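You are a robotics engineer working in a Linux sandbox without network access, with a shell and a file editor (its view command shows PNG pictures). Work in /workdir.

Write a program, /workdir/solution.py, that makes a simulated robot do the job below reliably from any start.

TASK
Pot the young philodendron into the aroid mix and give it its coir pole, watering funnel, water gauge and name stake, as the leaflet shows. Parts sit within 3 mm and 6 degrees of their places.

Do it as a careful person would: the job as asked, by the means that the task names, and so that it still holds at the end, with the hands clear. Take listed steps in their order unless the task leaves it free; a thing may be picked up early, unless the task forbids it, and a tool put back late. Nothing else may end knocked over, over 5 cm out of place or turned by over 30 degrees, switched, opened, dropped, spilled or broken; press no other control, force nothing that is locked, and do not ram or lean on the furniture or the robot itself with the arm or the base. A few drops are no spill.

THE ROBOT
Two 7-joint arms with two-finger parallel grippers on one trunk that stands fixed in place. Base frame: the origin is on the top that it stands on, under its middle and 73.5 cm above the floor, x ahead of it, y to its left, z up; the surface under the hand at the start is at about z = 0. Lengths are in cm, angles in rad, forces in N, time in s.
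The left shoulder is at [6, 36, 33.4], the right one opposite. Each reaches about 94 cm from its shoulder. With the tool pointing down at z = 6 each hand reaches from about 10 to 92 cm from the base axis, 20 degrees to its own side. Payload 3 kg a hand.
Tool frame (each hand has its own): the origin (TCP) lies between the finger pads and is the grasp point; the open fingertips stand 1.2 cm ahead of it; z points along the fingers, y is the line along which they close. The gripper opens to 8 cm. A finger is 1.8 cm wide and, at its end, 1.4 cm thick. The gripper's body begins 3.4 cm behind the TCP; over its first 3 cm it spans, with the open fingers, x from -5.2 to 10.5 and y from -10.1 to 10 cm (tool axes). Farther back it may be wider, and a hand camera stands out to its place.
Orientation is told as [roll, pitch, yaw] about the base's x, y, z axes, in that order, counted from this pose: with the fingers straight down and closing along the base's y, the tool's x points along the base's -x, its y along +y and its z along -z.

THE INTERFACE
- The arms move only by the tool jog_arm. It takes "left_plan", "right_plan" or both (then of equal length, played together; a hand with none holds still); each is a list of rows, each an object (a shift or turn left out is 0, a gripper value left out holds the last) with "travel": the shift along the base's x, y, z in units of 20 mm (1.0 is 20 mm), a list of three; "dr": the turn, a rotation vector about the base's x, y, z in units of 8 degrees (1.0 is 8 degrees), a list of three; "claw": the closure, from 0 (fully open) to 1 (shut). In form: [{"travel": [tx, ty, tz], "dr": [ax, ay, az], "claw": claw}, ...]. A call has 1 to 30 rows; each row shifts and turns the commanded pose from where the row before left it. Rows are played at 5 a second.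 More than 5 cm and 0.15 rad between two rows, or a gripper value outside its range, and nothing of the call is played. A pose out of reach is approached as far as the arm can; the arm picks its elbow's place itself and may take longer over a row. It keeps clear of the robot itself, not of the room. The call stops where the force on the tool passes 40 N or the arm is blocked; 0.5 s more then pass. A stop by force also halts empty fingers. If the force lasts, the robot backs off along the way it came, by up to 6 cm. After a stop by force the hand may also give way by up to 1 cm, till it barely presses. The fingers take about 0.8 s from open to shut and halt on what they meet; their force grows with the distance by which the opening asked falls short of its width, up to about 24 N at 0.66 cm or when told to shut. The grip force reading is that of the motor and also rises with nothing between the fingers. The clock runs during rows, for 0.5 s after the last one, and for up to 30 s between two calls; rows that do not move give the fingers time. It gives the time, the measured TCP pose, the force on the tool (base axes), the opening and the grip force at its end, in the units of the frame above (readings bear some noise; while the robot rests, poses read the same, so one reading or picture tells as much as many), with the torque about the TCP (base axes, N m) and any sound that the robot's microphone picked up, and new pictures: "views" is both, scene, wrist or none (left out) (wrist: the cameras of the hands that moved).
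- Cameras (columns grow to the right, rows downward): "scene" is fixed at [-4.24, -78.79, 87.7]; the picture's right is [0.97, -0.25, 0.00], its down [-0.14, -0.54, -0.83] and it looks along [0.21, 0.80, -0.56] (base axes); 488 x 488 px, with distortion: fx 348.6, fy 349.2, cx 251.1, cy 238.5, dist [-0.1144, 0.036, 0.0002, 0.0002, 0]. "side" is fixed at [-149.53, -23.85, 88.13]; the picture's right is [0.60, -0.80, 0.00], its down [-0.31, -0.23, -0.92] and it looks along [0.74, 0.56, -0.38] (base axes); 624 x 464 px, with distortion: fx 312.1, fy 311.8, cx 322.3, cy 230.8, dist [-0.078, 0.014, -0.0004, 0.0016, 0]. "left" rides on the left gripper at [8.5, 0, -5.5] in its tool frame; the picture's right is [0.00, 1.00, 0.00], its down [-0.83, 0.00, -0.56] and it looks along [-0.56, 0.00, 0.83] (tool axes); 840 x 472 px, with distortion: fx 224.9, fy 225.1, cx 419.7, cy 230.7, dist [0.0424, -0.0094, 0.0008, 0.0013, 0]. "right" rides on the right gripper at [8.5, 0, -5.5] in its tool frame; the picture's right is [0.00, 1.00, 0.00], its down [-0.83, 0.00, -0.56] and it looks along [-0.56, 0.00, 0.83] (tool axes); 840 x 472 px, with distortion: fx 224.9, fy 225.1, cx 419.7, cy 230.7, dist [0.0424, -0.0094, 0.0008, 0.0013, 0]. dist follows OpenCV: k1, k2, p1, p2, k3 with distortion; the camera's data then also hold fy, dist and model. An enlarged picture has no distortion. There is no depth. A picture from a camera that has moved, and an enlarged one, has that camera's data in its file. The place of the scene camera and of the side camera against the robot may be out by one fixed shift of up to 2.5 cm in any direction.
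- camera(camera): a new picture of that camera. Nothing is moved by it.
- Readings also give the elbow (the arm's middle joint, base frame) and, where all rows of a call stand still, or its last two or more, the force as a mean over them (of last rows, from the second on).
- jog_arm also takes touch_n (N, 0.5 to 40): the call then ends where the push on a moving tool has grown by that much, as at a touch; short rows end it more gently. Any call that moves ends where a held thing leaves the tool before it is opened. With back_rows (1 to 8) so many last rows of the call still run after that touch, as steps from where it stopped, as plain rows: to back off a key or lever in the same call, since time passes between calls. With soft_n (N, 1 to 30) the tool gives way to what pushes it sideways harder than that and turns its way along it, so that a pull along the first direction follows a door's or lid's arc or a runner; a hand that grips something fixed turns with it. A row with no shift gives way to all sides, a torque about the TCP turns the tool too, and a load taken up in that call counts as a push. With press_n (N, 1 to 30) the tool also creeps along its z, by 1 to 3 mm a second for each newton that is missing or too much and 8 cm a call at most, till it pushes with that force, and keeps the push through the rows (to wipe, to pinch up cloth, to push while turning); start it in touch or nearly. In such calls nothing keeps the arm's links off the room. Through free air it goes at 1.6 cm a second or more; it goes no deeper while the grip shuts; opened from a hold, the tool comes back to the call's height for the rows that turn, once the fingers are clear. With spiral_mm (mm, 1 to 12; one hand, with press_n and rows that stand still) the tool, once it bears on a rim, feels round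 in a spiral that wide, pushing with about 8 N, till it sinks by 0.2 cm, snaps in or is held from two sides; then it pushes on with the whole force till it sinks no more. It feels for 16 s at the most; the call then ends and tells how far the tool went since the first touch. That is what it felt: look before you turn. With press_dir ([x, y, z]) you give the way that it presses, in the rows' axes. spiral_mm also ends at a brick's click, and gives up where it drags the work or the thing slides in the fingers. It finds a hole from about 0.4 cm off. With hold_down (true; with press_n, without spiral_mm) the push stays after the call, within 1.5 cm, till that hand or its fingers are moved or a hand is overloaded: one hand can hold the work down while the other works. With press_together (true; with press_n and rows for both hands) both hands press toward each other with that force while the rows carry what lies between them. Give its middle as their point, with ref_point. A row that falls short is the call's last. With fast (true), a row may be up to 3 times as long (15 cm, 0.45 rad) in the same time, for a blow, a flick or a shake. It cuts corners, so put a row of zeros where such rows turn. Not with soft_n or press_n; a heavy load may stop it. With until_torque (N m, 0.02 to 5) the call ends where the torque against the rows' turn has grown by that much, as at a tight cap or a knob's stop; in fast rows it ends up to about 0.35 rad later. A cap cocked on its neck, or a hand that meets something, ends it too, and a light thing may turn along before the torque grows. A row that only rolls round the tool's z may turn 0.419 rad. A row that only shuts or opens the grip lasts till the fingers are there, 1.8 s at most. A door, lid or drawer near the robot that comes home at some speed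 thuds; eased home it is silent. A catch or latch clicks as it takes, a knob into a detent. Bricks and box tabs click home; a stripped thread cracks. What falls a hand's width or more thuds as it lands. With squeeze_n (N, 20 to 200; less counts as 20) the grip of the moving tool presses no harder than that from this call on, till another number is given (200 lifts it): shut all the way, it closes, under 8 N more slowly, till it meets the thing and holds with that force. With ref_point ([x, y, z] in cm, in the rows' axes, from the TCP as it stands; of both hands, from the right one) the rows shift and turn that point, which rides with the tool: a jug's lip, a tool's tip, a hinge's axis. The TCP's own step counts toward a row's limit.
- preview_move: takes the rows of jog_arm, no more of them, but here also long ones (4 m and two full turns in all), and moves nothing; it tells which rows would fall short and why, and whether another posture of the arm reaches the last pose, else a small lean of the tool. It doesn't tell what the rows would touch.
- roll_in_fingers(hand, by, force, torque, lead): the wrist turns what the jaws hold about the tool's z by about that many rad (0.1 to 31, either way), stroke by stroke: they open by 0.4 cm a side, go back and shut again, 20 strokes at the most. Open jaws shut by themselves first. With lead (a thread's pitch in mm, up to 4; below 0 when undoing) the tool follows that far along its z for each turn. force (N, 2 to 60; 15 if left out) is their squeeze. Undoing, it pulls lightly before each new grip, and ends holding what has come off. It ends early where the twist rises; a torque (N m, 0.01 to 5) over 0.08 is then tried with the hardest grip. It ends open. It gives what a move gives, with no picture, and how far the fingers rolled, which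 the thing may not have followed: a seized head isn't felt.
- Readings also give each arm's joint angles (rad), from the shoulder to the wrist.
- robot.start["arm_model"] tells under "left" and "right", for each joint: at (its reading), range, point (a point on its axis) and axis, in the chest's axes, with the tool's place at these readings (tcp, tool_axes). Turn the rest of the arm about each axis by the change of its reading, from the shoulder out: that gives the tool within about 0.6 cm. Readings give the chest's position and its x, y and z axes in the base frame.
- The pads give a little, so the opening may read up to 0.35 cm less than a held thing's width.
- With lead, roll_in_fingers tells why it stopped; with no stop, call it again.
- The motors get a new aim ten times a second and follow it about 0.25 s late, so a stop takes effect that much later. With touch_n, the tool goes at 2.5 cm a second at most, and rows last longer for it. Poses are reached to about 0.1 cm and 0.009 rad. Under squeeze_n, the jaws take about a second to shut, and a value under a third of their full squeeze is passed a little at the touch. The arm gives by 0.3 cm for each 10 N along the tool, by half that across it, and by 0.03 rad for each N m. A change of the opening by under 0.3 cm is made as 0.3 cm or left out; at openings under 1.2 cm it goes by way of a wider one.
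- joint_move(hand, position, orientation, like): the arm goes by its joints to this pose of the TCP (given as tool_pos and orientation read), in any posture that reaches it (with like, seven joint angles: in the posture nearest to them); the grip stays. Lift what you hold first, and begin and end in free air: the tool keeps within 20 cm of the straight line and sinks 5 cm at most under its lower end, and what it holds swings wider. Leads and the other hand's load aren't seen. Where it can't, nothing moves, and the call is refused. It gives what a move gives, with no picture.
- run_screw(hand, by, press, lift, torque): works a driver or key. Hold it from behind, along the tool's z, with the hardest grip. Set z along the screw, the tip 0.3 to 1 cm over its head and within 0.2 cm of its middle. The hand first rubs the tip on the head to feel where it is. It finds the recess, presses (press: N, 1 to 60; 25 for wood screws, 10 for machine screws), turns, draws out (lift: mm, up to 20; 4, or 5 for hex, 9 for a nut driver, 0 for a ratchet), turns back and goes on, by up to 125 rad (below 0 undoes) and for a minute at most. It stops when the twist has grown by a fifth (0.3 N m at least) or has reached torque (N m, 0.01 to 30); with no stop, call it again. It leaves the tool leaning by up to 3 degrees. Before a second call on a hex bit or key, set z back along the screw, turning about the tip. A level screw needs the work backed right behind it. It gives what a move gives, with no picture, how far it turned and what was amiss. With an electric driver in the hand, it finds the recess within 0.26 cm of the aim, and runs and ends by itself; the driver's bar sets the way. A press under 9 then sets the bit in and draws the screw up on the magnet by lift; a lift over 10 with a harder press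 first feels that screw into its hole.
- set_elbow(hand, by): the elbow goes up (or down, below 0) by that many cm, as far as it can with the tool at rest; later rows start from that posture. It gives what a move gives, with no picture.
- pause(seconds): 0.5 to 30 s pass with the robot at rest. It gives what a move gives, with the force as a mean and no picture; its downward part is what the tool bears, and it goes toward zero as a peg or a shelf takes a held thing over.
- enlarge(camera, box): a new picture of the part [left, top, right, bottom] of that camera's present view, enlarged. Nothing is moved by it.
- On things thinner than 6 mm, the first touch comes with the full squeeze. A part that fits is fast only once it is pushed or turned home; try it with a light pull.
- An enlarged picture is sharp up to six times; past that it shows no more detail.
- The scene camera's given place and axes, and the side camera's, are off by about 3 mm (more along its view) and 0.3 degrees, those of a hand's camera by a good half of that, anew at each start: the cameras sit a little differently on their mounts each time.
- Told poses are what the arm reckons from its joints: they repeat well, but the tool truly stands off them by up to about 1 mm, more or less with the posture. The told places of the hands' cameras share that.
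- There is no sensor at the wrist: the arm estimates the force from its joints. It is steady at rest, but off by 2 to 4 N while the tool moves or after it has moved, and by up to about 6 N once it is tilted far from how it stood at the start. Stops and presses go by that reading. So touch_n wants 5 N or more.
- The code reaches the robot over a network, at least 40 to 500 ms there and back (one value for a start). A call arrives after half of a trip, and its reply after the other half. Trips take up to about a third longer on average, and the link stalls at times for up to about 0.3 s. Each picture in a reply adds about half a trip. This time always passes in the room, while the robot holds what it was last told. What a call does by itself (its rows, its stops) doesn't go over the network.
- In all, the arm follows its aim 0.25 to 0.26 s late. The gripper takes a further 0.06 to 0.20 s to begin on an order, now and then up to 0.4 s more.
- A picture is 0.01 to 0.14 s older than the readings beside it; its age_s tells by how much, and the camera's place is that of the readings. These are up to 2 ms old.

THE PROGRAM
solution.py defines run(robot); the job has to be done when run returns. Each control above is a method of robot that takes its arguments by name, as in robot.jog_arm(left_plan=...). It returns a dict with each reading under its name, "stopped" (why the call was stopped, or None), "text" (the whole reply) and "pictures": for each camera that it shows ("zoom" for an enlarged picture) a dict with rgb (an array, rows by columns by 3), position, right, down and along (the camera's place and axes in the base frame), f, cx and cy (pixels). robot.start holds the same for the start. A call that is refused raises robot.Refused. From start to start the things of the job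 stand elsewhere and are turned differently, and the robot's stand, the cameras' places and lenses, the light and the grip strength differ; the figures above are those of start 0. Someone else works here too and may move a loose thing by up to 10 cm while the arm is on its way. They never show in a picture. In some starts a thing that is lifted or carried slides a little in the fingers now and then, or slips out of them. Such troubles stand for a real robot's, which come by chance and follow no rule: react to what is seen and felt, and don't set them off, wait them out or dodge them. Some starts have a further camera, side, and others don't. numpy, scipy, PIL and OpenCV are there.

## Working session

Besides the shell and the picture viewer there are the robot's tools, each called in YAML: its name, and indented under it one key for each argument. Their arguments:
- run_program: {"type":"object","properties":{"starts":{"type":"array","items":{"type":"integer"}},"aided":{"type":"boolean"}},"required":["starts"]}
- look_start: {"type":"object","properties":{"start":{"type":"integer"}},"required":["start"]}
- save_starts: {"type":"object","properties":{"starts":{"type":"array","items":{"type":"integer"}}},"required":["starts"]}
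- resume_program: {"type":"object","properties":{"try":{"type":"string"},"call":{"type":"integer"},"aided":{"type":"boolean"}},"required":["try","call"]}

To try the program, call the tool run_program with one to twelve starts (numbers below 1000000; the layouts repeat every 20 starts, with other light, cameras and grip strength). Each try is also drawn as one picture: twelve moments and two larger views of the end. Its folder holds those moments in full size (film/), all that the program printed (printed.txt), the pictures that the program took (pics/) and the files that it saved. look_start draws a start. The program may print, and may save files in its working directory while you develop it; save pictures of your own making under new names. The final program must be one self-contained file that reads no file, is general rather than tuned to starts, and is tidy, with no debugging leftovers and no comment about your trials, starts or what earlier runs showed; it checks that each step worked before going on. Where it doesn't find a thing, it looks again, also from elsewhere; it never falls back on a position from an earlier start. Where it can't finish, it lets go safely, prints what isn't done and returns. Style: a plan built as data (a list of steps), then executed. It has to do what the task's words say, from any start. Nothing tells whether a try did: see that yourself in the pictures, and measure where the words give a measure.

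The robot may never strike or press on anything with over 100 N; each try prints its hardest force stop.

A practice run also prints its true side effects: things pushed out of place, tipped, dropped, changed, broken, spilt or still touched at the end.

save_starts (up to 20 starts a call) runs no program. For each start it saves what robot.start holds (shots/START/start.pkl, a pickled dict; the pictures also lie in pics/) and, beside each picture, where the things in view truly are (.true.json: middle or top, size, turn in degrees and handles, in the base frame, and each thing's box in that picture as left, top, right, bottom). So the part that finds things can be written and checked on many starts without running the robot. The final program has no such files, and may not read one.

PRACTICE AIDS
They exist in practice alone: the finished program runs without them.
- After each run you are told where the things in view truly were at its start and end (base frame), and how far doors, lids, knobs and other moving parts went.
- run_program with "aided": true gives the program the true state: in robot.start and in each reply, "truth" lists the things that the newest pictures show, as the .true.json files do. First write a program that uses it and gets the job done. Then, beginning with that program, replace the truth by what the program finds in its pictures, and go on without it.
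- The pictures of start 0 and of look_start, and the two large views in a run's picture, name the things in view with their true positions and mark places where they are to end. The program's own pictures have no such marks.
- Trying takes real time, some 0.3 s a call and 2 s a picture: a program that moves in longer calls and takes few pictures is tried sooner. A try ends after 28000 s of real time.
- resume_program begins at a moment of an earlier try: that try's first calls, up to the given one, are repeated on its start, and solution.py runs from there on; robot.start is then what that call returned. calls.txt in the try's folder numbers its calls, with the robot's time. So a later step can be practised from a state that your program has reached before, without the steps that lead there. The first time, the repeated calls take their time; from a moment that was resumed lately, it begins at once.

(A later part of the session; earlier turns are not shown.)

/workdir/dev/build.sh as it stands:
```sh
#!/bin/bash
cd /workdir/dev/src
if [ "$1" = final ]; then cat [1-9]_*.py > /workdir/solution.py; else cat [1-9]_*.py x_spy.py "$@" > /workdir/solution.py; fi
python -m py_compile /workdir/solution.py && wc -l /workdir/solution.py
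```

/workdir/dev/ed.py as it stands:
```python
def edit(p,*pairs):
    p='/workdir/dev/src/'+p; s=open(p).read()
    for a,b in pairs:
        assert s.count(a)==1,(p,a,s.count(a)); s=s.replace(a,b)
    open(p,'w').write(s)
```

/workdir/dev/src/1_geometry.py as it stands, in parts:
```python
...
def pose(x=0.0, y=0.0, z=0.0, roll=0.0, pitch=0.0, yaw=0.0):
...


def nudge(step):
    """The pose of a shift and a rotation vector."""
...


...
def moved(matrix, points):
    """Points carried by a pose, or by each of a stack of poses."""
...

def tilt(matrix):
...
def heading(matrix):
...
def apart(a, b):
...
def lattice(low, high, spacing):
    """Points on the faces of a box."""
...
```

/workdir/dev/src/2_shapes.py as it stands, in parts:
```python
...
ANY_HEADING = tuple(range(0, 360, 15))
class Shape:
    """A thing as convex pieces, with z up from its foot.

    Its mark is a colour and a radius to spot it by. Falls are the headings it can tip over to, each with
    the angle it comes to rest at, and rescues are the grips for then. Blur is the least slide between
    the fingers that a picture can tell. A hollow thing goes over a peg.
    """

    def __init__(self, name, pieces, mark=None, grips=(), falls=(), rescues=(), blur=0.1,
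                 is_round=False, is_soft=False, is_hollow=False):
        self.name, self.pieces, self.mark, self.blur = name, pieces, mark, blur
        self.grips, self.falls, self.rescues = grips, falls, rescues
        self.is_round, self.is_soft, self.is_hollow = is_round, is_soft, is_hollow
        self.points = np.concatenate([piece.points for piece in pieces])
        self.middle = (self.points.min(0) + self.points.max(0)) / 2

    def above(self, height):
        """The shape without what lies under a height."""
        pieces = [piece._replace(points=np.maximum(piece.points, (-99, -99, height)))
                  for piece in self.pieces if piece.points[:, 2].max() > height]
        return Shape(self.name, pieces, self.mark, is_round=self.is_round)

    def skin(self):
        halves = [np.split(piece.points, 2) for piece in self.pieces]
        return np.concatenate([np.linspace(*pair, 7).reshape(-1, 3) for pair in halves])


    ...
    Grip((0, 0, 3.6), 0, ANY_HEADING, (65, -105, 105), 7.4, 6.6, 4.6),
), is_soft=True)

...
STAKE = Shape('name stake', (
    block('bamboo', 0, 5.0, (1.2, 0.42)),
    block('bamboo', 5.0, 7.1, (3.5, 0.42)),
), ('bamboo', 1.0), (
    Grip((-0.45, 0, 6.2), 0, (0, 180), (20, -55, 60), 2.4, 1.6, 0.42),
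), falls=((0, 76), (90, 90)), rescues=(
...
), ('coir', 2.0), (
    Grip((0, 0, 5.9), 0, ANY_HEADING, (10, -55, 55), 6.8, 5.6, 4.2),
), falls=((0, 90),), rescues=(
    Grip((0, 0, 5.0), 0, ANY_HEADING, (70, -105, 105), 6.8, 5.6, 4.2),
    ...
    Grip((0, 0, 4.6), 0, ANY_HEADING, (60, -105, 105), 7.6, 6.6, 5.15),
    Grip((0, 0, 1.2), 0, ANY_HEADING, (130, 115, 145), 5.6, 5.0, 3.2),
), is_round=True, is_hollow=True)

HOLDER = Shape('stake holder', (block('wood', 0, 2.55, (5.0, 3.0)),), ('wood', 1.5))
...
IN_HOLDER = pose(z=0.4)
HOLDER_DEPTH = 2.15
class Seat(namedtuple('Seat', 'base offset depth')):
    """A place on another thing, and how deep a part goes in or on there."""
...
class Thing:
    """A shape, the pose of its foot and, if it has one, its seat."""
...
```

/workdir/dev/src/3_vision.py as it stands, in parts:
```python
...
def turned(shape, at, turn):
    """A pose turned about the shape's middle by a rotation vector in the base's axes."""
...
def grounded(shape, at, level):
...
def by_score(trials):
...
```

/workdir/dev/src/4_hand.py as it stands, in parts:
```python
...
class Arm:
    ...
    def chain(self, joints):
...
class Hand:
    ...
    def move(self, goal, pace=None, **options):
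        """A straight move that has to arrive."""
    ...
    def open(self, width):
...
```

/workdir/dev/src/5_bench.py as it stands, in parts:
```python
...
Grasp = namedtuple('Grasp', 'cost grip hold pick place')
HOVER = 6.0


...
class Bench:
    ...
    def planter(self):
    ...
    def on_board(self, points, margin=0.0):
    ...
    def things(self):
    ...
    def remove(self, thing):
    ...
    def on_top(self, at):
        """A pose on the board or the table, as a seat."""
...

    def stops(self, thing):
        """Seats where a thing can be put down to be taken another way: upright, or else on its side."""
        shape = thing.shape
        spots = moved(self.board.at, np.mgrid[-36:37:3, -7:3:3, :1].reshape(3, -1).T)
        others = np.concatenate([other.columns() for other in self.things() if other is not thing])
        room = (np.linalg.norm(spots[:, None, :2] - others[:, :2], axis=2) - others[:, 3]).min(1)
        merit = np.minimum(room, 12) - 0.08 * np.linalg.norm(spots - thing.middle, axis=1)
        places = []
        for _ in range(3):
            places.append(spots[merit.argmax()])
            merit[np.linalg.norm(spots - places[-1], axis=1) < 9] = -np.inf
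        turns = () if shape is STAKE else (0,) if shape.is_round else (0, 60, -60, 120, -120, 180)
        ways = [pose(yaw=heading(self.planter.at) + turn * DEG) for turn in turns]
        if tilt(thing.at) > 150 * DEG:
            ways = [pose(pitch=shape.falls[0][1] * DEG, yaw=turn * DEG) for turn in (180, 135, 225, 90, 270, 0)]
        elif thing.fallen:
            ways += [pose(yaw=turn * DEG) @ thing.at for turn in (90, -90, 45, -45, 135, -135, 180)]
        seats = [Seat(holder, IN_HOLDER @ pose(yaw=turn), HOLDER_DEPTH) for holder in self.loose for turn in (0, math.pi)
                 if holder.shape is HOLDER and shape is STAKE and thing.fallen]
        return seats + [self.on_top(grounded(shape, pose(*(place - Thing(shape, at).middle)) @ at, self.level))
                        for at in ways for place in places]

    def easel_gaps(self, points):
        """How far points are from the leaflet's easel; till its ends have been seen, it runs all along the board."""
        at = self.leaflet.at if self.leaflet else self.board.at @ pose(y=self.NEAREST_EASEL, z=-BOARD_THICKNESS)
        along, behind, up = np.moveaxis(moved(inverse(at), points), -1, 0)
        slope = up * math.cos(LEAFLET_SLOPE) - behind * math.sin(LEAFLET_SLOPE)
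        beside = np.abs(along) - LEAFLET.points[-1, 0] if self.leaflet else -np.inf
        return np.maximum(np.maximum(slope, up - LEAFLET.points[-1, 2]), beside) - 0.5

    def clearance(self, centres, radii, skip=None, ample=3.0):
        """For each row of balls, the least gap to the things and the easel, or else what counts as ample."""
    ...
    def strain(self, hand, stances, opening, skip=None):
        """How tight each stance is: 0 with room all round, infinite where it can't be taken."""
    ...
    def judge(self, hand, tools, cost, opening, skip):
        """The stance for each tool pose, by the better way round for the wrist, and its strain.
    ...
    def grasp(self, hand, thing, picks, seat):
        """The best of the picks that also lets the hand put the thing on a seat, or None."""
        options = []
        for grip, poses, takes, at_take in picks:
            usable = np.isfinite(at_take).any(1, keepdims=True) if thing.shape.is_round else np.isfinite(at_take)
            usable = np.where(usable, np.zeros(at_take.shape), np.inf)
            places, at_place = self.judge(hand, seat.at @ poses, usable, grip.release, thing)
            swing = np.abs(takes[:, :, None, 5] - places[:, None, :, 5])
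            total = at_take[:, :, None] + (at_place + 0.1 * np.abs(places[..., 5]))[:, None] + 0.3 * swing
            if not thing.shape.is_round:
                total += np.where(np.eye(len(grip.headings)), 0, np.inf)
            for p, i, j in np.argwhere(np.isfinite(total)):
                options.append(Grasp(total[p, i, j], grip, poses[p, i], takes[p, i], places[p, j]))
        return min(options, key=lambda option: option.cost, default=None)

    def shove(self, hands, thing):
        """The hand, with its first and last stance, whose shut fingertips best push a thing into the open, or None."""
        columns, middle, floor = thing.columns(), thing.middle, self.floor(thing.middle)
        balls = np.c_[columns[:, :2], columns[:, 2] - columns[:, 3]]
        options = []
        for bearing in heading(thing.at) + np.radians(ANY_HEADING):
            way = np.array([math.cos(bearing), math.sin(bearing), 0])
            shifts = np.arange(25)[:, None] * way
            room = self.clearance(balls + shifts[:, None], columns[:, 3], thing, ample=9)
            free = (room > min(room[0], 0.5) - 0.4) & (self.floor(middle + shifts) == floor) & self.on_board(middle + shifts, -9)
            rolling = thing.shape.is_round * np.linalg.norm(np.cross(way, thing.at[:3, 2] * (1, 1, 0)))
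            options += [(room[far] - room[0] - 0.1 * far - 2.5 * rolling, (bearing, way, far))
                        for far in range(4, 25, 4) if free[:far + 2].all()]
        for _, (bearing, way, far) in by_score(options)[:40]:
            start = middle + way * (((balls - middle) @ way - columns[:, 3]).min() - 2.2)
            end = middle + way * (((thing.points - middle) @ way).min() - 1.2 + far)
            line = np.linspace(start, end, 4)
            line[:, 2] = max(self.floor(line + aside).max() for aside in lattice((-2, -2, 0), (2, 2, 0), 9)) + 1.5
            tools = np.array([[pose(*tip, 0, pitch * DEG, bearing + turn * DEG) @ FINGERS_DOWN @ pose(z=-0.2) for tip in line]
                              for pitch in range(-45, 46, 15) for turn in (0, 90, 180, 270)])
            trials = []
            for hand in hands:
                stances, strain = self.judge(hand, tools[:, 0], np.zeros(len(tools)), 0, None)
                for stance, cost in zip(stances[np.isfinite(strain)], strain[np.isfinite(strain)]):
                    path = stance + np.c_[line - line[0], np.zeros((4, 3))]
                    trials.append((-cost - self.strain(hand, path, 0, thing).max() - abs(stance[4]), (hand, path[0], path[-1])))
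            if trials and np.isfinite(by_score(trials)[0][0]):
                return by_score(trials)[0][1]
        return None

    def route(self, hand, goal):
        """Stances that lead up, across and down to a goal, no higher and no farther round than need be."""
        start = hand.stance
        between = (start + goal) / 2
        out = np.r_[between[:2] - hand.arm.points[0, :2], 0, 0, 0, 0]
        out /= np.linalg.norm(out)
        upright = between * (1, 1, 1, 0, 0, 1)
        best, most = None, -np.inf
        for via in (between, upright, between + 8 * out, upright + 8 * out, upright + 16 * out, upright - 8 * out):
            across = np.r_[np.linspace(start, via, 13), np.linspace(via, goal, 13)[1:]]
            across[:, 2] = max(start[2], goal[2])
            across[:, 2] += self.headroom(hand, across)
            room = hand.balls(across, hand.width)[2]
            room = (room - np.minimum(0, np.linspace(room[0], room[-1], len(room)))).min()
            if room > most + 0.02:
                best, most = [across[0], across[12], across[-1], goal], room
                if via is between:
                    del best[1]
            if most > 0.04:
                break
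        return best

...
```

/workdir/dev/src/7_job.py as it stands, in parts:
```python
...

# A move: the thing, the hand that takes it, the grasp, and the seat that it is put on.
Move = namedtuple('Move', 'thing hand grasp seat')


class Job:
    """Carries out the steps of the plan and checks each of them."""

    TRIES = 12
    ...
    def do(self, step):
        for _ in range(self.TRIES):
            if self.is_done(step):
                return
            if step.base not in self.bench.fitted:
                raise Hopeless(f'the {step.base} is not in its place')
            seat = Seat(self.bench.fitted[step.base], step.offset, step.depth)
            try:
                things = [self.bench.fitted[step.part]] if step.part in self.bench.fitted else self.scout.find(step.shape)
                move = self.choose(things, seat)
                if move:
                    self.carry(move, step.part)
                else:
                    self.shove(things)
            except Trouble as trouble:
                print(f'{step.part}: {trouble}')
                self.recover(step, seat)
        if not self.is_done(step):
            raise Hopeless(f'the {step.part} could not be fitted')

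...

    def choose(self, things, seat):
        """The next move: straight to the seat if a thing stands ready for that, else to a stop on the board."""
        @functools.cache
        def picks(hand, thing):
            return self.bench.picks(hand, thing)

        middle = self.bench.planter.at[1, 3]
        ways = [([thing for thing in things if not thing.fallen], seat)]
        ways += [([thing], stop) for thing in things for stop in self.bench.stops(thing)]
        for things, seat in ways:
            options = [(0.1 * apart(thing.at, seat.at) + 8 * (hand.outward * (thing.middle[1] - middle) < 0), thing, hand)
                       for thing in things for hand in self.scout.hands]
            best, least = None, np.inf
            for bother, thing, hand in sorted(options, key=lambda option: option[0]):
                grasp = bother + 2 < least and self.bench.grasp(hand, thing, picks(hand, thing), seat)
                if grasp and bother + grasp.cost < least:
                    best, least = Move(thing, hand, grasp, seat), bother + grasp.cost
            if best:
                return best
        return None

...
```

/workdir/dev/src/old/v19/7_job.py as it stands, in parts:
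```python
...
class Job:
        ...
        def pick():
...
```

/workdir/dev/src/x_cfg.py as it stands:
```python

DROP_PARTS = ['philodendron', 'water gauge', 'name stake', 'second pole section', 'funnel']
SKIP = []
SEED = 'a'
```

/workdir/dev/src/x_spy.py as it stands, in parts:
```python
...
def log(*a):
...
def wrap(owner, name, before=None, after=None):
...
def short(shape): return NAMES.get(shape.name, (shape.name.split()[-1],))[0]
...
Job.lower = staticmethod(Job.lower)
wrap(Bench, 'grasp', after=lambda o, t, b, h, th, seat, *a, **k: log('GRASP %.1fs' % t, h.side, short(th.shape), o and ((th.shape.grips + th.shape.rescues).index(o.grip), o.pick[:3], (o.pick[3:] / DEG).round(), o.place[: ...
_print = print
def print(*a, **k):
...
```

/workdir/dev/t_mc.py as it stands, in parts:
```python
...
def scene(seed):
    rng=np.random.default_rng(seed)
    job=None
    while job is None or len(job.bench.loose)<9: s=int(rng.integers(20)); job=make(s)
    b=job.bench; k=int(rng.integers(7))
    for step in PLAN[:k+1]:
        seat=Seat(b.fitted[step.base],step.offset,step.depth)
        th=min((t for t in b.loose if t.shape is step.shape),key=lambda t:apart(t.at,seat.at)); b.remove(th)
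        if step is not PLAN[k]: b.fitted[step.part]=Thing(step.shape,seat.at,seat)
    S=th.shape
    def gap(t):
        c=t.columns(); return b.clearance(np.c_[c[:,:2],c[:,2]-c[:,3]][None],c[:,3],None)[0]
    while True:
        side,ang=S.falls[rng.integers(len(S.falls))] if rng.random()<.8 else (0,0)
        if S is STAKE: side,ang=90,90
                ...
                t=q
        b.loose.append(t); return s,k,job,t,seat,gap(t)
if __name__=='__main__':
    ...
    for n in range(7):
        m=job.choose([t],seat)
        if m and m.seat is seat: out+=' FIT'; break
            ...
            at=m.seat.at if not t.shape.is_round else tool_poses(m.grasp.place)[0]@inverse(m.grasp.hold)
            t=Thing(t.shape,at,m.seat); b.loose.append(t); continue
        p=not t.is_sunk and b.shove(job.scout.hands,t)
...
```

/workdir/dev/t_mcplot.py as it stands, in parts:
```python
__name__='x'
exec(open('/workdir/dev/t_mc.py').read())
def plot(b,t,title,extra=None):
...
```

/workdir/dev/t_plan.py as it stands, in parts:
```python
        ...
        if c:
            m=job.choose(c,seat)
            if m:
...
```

View /workdir/view/a.png

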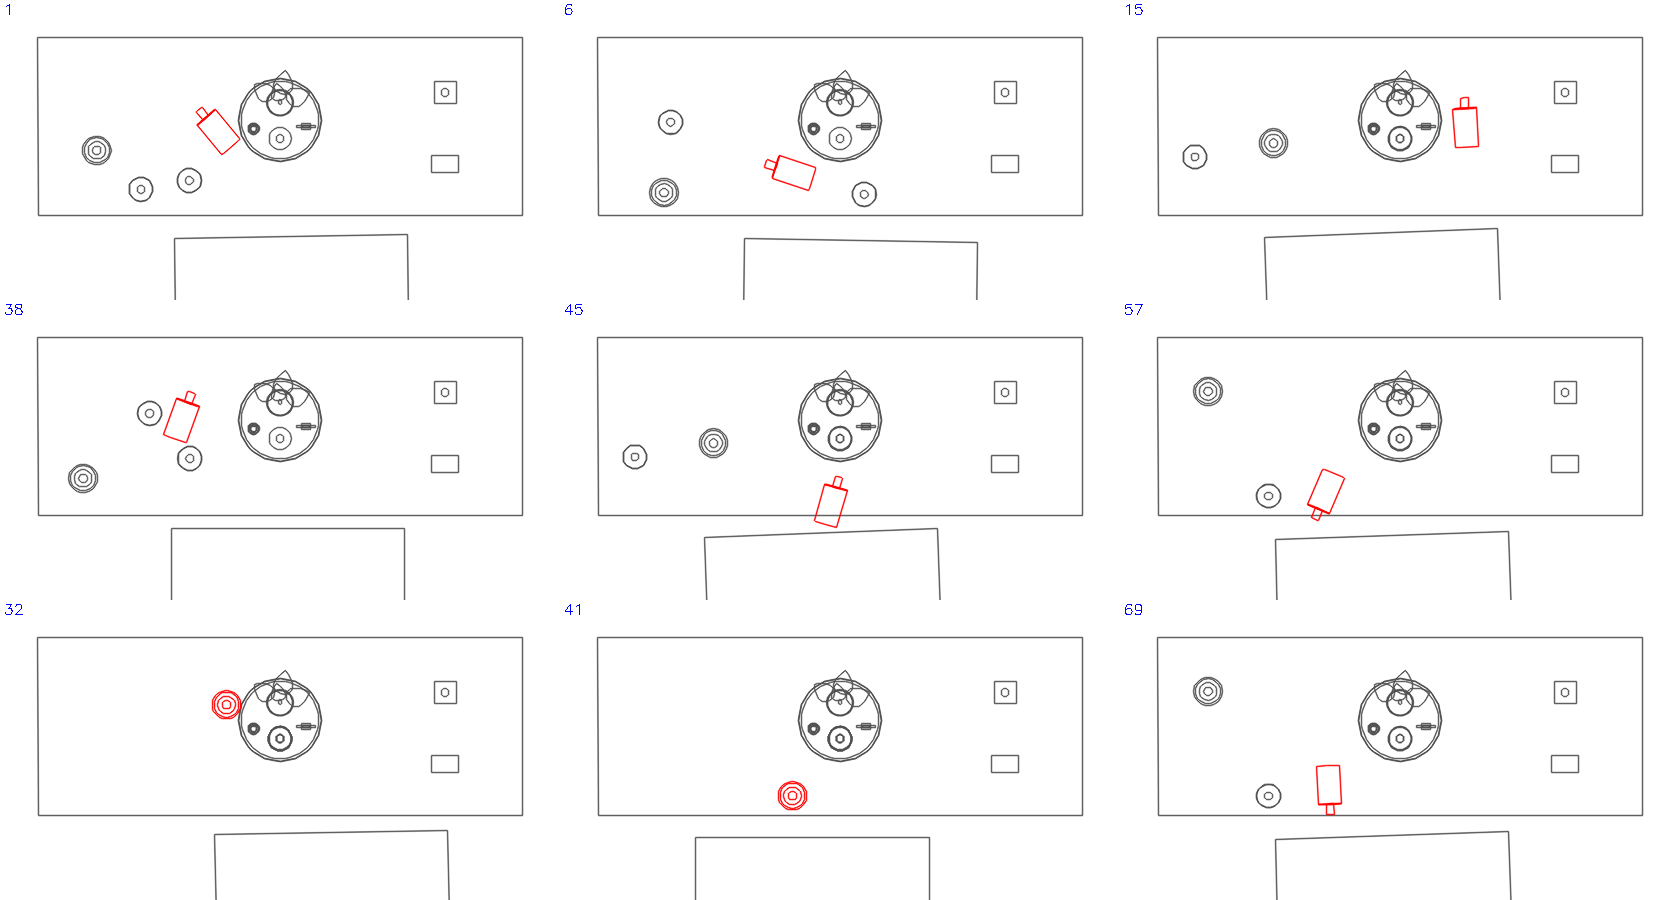

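```bash
cd /workdir; python - <<'EOF'
exec(open('dev/ed.py').read())
s=open('dev/src/5_bench.py').read()
a=s.index("    def stops("); b=s.index("    def easel_gaps(")
s=s[:a]+'''    def stops(self, thing, ways):
        """Seats in the open where a thing can be put down, turned in one of some ways, to be taken anew."""
        spots = moved(self.board.at, np.mgrid[-36:37:3, -7:3:3, :1].reshape(3, -1).T)
        others = np.concatenate([other.columns() for other in self.things() if other is not thing])
        room = (np.linalg.norm(spots[:, None, :2] - others[:, :2], axis=2) - others[:, 3]).min(1)
        merit = np.minimum(room, 12) - 0.08 * np.linalg.norm(spots - thing.middle, axis=1)
        places = []
        for _ in range(3):
            places.append(spots[merit.argmax()])
            merit[np.linalg.norm(spots - places[-1], axis=1) < 9] = -np.inf
        return [self.on_top(grounded(thing.shape, pose(*(place - Thing(thing.shape, at).middle)) @ at, self.level))
                for at in ways for place in places]

    def stands(self, thing):
        """Stops that leave a thing standing or, if it is upside down, at least on its side.

        A thing may be let go at a lean from which it rocks to there by itself.
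        """
        shape = thing.shape
        if shape is STAKE:
            return [Seat(holder, IN_HOLDER @ pose(yaw=turn), HOLDER_DEPTH) for holder in self.loose
                    for turn in (0, math.pi) if holder.shape is HOLDER and thing.fallen]
        if tilt(thing.at) > 150 * DEG:
            return self.stops(thing, [pose(pitch=112 * DEG, yaw=turn) for turn in TURNS])
        axis = np.cross(thing.at[:3, 2], (0, 0, 1))
        axis /= np.linalg.norm(axis) + 1e-9
        ways = []
        for lean in sorted({0, shape.rocks * thing.fallen}):
            risen = nudge([0, 0, 0, *axis * (tilt(thing.at) - lean * DEG)]) @ thing.at
            ways += [pose(yaw=turn) @ risen for turn in (TURNS if lean or not shape.is_round else [0])]
        return self.stops(thing, ways)

    def beds(self, thing):
        """Stops that leave a lying thing as it lies, but turned."""
        return self.stops(thing, [pose(yaw=turn) @ thing.at for turn in TURNS if 10 * DEG < tilt(thing.at) < 150 * DEG])

'''+s[b:]
a=s.index("    def shove("); b=s.index("    def route(")
s=s[:a]+'''    def moves(self, hands, things, seats):
        """For each seat that one of some things can be taken to, the best move there."""
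        picks = functools.cache(self.picks)
        for seat in seats:
            options = [(0.1 * apart(thing.at, seat.at) + 8 * (hand.outward * (thing.middle - self.planter.middle)[1] < 0),
                        thing, hand) for thing in things for hand in hands]
            best, least = None, np.inf
            for bother, thing, hand in sorted(options, key=lambda option: option[0]):
                grasp = bother + 2 < least and self.grasp(hand, thing, picks(hand, thing), seat)
                if grasp and bother + grasp.cost < least:
                    best, least = Move(thing, hand, grasp, seat), bother + grasp.cost
            if best:
                yield best

    def next_move(self, hands, things, seat):
        """Straight to the seat if a thing is ready for that; else to a stand, or to a bed that leads to one."""
        def leads_on(move):
            bench, thing = copy.copy(self), Thing(move.thing.shape, move.seat.at)
            bench.remove(move.thing)
            return any(bench.moves(hands, [thing], bench.stands(thing)))

        return next(itertools.chain(
            self.moves(hands, [thing for thing in things if not thing.fallen], [seat]),
            (move for thing in things for move in self.moves(hands, [thing], self.stands(thing))),
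            (move for thing in things for move in self.moves(hands, [thing], self.beds(thing)) if leads_on(move)),
        ), None)

    def shove(self, hands, thing):
        """The hand, with its first and last stance, whose shut fingertips best push a thing into the open, or None."""
        columns, middle, floor = thing.columns(), thing.middle, self.floor(thing.middle)
        balls = np.c_[columns[:, :2], columns[:, 2] - columns[:, 3]]
        options = []
        for bearing in heading(thing.at) + np.radians(ANY_HEADING):
            way = np.array([math.cos(bearing), math.sin(bearing), 0])
            shifts = np.arange(21)[:, None] * way
            room = self.clearance(balls + shifts[:, None], columns[:, 3], thing, ample=9)
            free = (room > min(room[0], 0.5) - 0.4) & (self.floor(middle + shifts) == floor) & self.on_board(middle + shifts, -9)
            gain = (room - room[0]) * np.minimum.accumulate(free) - 0.1 * np.arange(len(room))
            rolling = thing.shape.is_round * np.linalg.norm(np.cross(way, thing.at[:3, 2] * (1, 1, 0)))
            if gain.max() > 0.5:
                options.append((gain.max() * (1 - 0.6 * rolling), (bearing, way, gain.argmax())))
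        for _, (bearing, way, far) in by_score(options):
            start = middle + way * (((balls - middle) @ way - columns[:, 3]).min() - 2.2)
            end = middle + way * (((thing.points - middle) @ way).min() - 1.2 + far)
            line = np.linspace(start, end, 4)
            line[:, 2] = max(self.floor(line + aside).max() for aside in lattice((-2, -2, 0), (2, 2, 0), 9)) + 1.6
            lifts = (0, 0.6 * (middle[2] - floor))
            ways = np.array(list(itertools.product(lifts, np.radians(range(-60, 61, 20)), np.radians(range(0, 360, 30)))))
            tools = np.array([pose(*line[0] + (0, 0, lift), 0, pitch, bearing + turn) for lift, pitch, turn in ways])
            awkward = 2 * ways[:, 0] + np.abs(ways[:, 1]) + 3 * np.abs(np.sin(2 * ways[:, 2]))
            best, least = None, np.inf
            for hand in hands:
                stances, cost = self.judge(hand, tools @ FINGERS_DOWN, awkward, 0, None)
                for step in line[1:] - line[0]:
                    live = np.isfinite(cost)
                    cost[live] += self.strain(hand, stances[live] + (*step, 0, 0, 0), 0, thing) / 3
                i = (cost + awkward).argmin()
                if cost[i] + awkward[i] < least:
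                    best, least = (hand, stances[i], stances[i] + (*end - start, 0, 0, 0)), cost[i] + awkward[i]
            if best:
                return best
        return None

'''+s[b:]
open('dev/src/5_bench.py','w').write(s)
edit('5_bench.py',("HOVER = 6.0\n","""
# A move: the thing, the hand that takes it, the grasp, and the seat that it is put on.
Move = namedtuple('Move', 'thing hand grasp seat')

HOVER = 6.0
TURNS = np.radians((0, 45, -45, 90, -90, 135, -135, 180))
"""),("""            usable = np.where(usable""","""            if not usable.any():
                continue
            usable = np.where(usable"""))
s=open('dev/src/7_job.py').read()
a=s.index("    def choose("); b=s.index("    def shove(")
s=s[:a]+s[b:]
open('dev/src/7_job.py','w').write(s)
edit('7_job.py',("self.choose(things, seat)","self.bench.next_move(self.scout.hands, things, seat)"),
("""# A move: the thing, the hand that takes it, the grasp, and the seat that it is put on.
Move = namedtuple('Move', 'thing hand grasp seat')


""",""))
edit('2_shapes.py',("blur=0.1,\n","rocks=0, blur=0.1,\n"),
("self.grips, self.falls, self.rescues = grips, falls, rescues","self.grips, self.falls, self.rescues, self.rocks = grips, falls, rescues, rocks"),
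("""    the angle it comes to rest at, and rescues are the grips for then. Blur is the least slide between
    the fingers that a picture can tell. A hollow thing goes over a peg.""","""    the angle it comes to rest at, and rescues are the grips for then. It rocks back upright from a lean of
    so many degrees. Blur is the least slide between the fingers that a picture can tell. A hollow thing
    goes over a peg."""),
("), is_soft=True)","), rocks=15, is_soft=True)"),
("(130, 115, 145), 5.6, 5.0, 3.2),\n), is_round","(150, 135, 165), 5.6, 5.0, 3.2),\n), rocks=15, is_round"),
("6.8, 5.6, 4.2),\n), is_round","6.8, 5.6, 4.2),\n), rocks=15, is_round"))
s=open('dev/t_mc.py').read()
s=s.replace("job.choose([t],seat)","b.next_move(job.scout.hands,[t],seat)").replace("k=int(rng.integers(7))","k=int(rng.choice([0,0,1,2,5,5,5,6,6]))")
s=s.replace("            t=Thing(t.shape,at,m.seat)","""            tl=tilt(at)/DEG; ax=np.cross(at[:3,2],(0,0,1)); ax/=np.linalg.norm(ax)+1e-9
            if abs(tl-15)<1 or abs(tl-112)<1: at=grounded(t.shape,turned(t.shape,at,ax*DEG*(15 if tl<20 else 34)),b.level)
            t=Thing(t.shape,at,m.seat)""").replace("return s,k,job,t,seat,gap(t)","return s,k,job,t,seat,g").replace("        b.loose.append(t); return","        g=gap(t); b.loose.append(t); return")
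open('dev/t_mc.py','w').write(s)
s=open('dev/t_plan.py').read().replace("job.choose(c,seat)","b.next_move(job.scout.hands,c,seat)"); open('dev/t_plan.py','w').write(s)
EOF
(python dev/t_mc.py $(seq 0 2 119) > /tmp/mc0.txt 2>&1 &) ; timeout 560 python dev/t_mc.py $(seq 1 2 119) > /tmp/mc1.txt 2>&1; sleep 20; cat /tmp/mc0.txt /tmp/mc1.txt | sort -n > /tmp/mc.txt; wc -l /tmp/mc.txt; grep -vE ": (stop0 |stop15 )?FIT" /tmp/mc.txt
```

```text
120 /tmp/mc.txt
8 s6 water gaug tilt93 at[ 1.5 38.4] ax-168 gap3.0: stop93 stop0 FIT 12s
10 s15 funnel tilt180 at[  9.2 -31.5] ax60 gap3.0: stop112 stop0 FIT 5s
17 s16 philodendr tilt82 at[ 5.8 14.1] ax148 gap3.0: shove[ 3.  -0.1] NONE 11s
19 s11 name stake tilt90 at[12.  21.3] ax110 gap2.8: stop90 stop0 FIT 3s
22 s15 name stake tilt90 at[-1.6 35.7] ax-98 gap0.5: stop90 stop0 FIT 2s
23 s0 third pole tilt90 at[  9.5 -35.5] ax52 gap1.1: shove[6.8 8.6] stop15 FIT 9s
25 s10 philodendr tilt82 at[ 4.  26.3] ax148 gap0.9: shove[ -0.4 -10. ] NONE 25s
26 s9 third pole tilt90 at[  8.8 -14. ] ax71 gap3.0: shove[-1.  -2.8] stop0 FIT 6s
29 s18 philodendr tilt82 at[-6.5 19.4] ax106 gap1.8: shove[-7.7 -2.3] shove[-0.9 -0.5] NONE 113s
30 s2 water gaug tilt93 at[ 9.8 21.8] ax160 gap3.0: stop93 stop0 FIT 12s
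31 s10 funnel tilt180 at[  5.9 -15.8] ax-170 gap3.0: stop112 stop0 FIT 4s
32 s3 funnel tilt180 at[-2.8 -9.7] ax130 gap0.0: stop112 stop0 FIT 6s
33 s8 name stake tilt90 at[12.8 24.9] ax102 gap0.6: shove[ 4.6 14.3] stop0 FIT 2s
35 s2 name stake tilt90 at[ 8.  21.5] ax20 gap3.0: stop90 stop0 FIT 1s
36 s3 name stake tilt90 at[ 6.3 22.9] ax162 gap2.3: shove[-1.9 -5.7] NONE 9s
37 s3 third pole tilt90 at[  3.3 -14.6] ax28 gap3.0: shove[-9.7 -5.1] stop0 FIT 5s
38 s4 third pole tilt90 at[ -0.7 -15.9] ax176 gap3.0: shove[-5.4 -2.6] stop0 FIT 6s
39 s19 third pole tilt90 at[ 17.4 -30.1] ax54 gap3.0: stop90 stop15 FIT 12s
41 s13 funnel tilt180 at[13.8 -8.6] ax-28 gap2.6: stop112 stop0 FIT 5s
43 s10 third pole tilt90 at[  5.  -40.1] ax20 gap3.0: shove[-10.3  -3.8] stop0 FIT 5s
45 s18 third pole tilt90 at[  4.7 -28. ] ax27 gap0.1: shove[-12.5  -6.3] stop0 FIT 5s
46 s10 funnel tilt180 at[  4.9 -38.9] ax156 gap3.0: stop112 stop0 FIT 5s
49 s0 name stake tilt90 at[ 6.5 18.6] ax-110 gap3.0: stop90 stop0 FIT 3s
51 s18 funnel tilt78 at[ -2.9 -14.6] ax89 gap2.5: stop78 stop0 FIT 13s
54 s6 water gaug tilt93 at[-1.3 35.1] ax32 gap0.4: stop93 stop0 FIT 12s
56 s0 funnel tilt180 at[  8.2 -21. ] ax-142 gap3.0: stop112 stop0 FIT 4s
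60 s3 water gaug tilt93 at[11.6 15.8] ax-118 gap3.0: stop93 stop0 FIT 14s
61 s8 name stake tilt90 at[ 1.2 19.3] ax-76 gap3.0: stop90 stop0 FIT 2s
63 s9 third pole tilt90 at[10.2 11.3] ax166 gap3.0: shove[-3.6  6. ] stop0 FIT 6s
64 s10 funnel tilt78 at[ 11.3 -15. ] ax128 gap3.0: stop78 stop15 FIT 13s
66 s18 funnel tilt180 at[ -3.8 -32.3] ax-110 gap3.0: stop112 stop0 FIT 5s
67 s15 name stake tilt90 at[11.7 28.1] ax119 gap0.2: shove[ 4.1 14.4] stop0 FIT 2s
68 s9 third pole tilt90 at[ 12.5 -36.1] ax-114 gap2.8: shove[ 2.8 -7.5] stop0 FIT 5s
71 s19 water gaug tilt93 at[ 6.2 38.2] ax-122 gap2.4: stop93 stop0 FIT 11s
73 s16 third pole tilt90 at[-12.2 -13.4] ax47 gap3.0: stop90 stop15 FIT 10s
74 s3 funnel tilt180 at[  8.2 -27.2] ax-92 gap3.0: stop112 stop0 FIT 5s
77 s1 funnel tilt180 at[ -6.1 -37. ] ax134 gap3.0: stop112 stop0 FIT 6s
79 s2 funnel tilt180 at[  3.2 -38. ] ax14 gap3.0: stop112 stop0 FIT 6s
80 s18 third pole tilt90 at[ -1.  -14.9] ax15 gap3.0: shove[-14.    0.1] stop0 FIT 6s
83 s6 third pole tilt90 at[  4.9 -28.2] ax-121 gap0.0: shove[-13.  -12.5] NONE 7s
85 s0 funnel tilt180 at[ -3.3 -21.3] ax57 gap3.0: stop112 stop0 FIT 5s
91 s5 name stake tilt90 at[ 2.2 11.2] ax117 gap0.8: stop90 stop0 FIT 2s
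92 s8 third pole tilt90 at[  2.7 -18.3] ax141 gap3.0: stop90 stop15 FIT 9s
94 s0 water gaug tilt93 at[15.1 35.3] ax-70 gap3.0: shove[1.3 6.9] stop0 FIT 9s
99 s19 third pole tilt90 at[-6.1  8. ] ax-155 gap0.2: NONE 13s
100 s15 funnel tilt180 at[ 11.4 -48.9] ax39 gap3.0: stop112 stop0 FIT 5s
110 s11 funnel tilt180 at[ 15.8 -18.8] ax179 gap0.0: stop112 stop0 FIT 5s
119 s8 funnel tilt180 at[  9.6 -10.8] ax58 gap3.0: stop112 stop0 FIT 5s
```

```bash
cd /workdir; python - <<'EOF'
exec(open('dev/ed.py').read())
edit('x_spy.py',("""wrap(Bench, 'grasp', after=lambda o, t, b, h, th, seat, *a, **k: log('GRASP %.1fs' % t, h.side, short(th.shape), o and ((th.shape.grips + th.shape.rescues).index(o.grip), o.pick[:3], (o.pick[3:] / DEG).round(), o.place[:3], (o.place[3:] / DEG).round())))
""","""def _grasp(m):
    o = m.grasp; th = m.thing
    return '%s %s tilt %.0f at %s grip %d %s %s -> %s %s %s' % (m.hand.side, short(th.shape), tilt(th.at) / DEG, th.middle, (th.shape.grips + th.shape.rescues).index(o.grip), o.pick[:3].round(), (o.pick[3:] / DEG).round(), short(m.seat.base.shape) + '%.0f' % (tilt(m.seat.at) / DEG), o.place[:3].round(), (o.place[3:] / DEG).round())
wrap(Bench, 'next_move', after=lambda o, t, *a: log('GRASP %.0fs' % t, o and _grasp(o)))
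wrap(Bench, 'shove', after=lambda o, t, b, hs, th: log('SHOVE %.0fs' % t, short(th.shape), th.middle, o and (o[0].side, o[1][:3], (o[1][3:] / DEG).round(), o[2][:3])))
"""))
edit('x_drop.py',("> 13]","> 11]"))
edit('x_cfg.py',("second pole","third pole"))
EOF
dev/build.sh x_cfg.py x_drop.py
```

```text
1765 /workdir/solution.py
```

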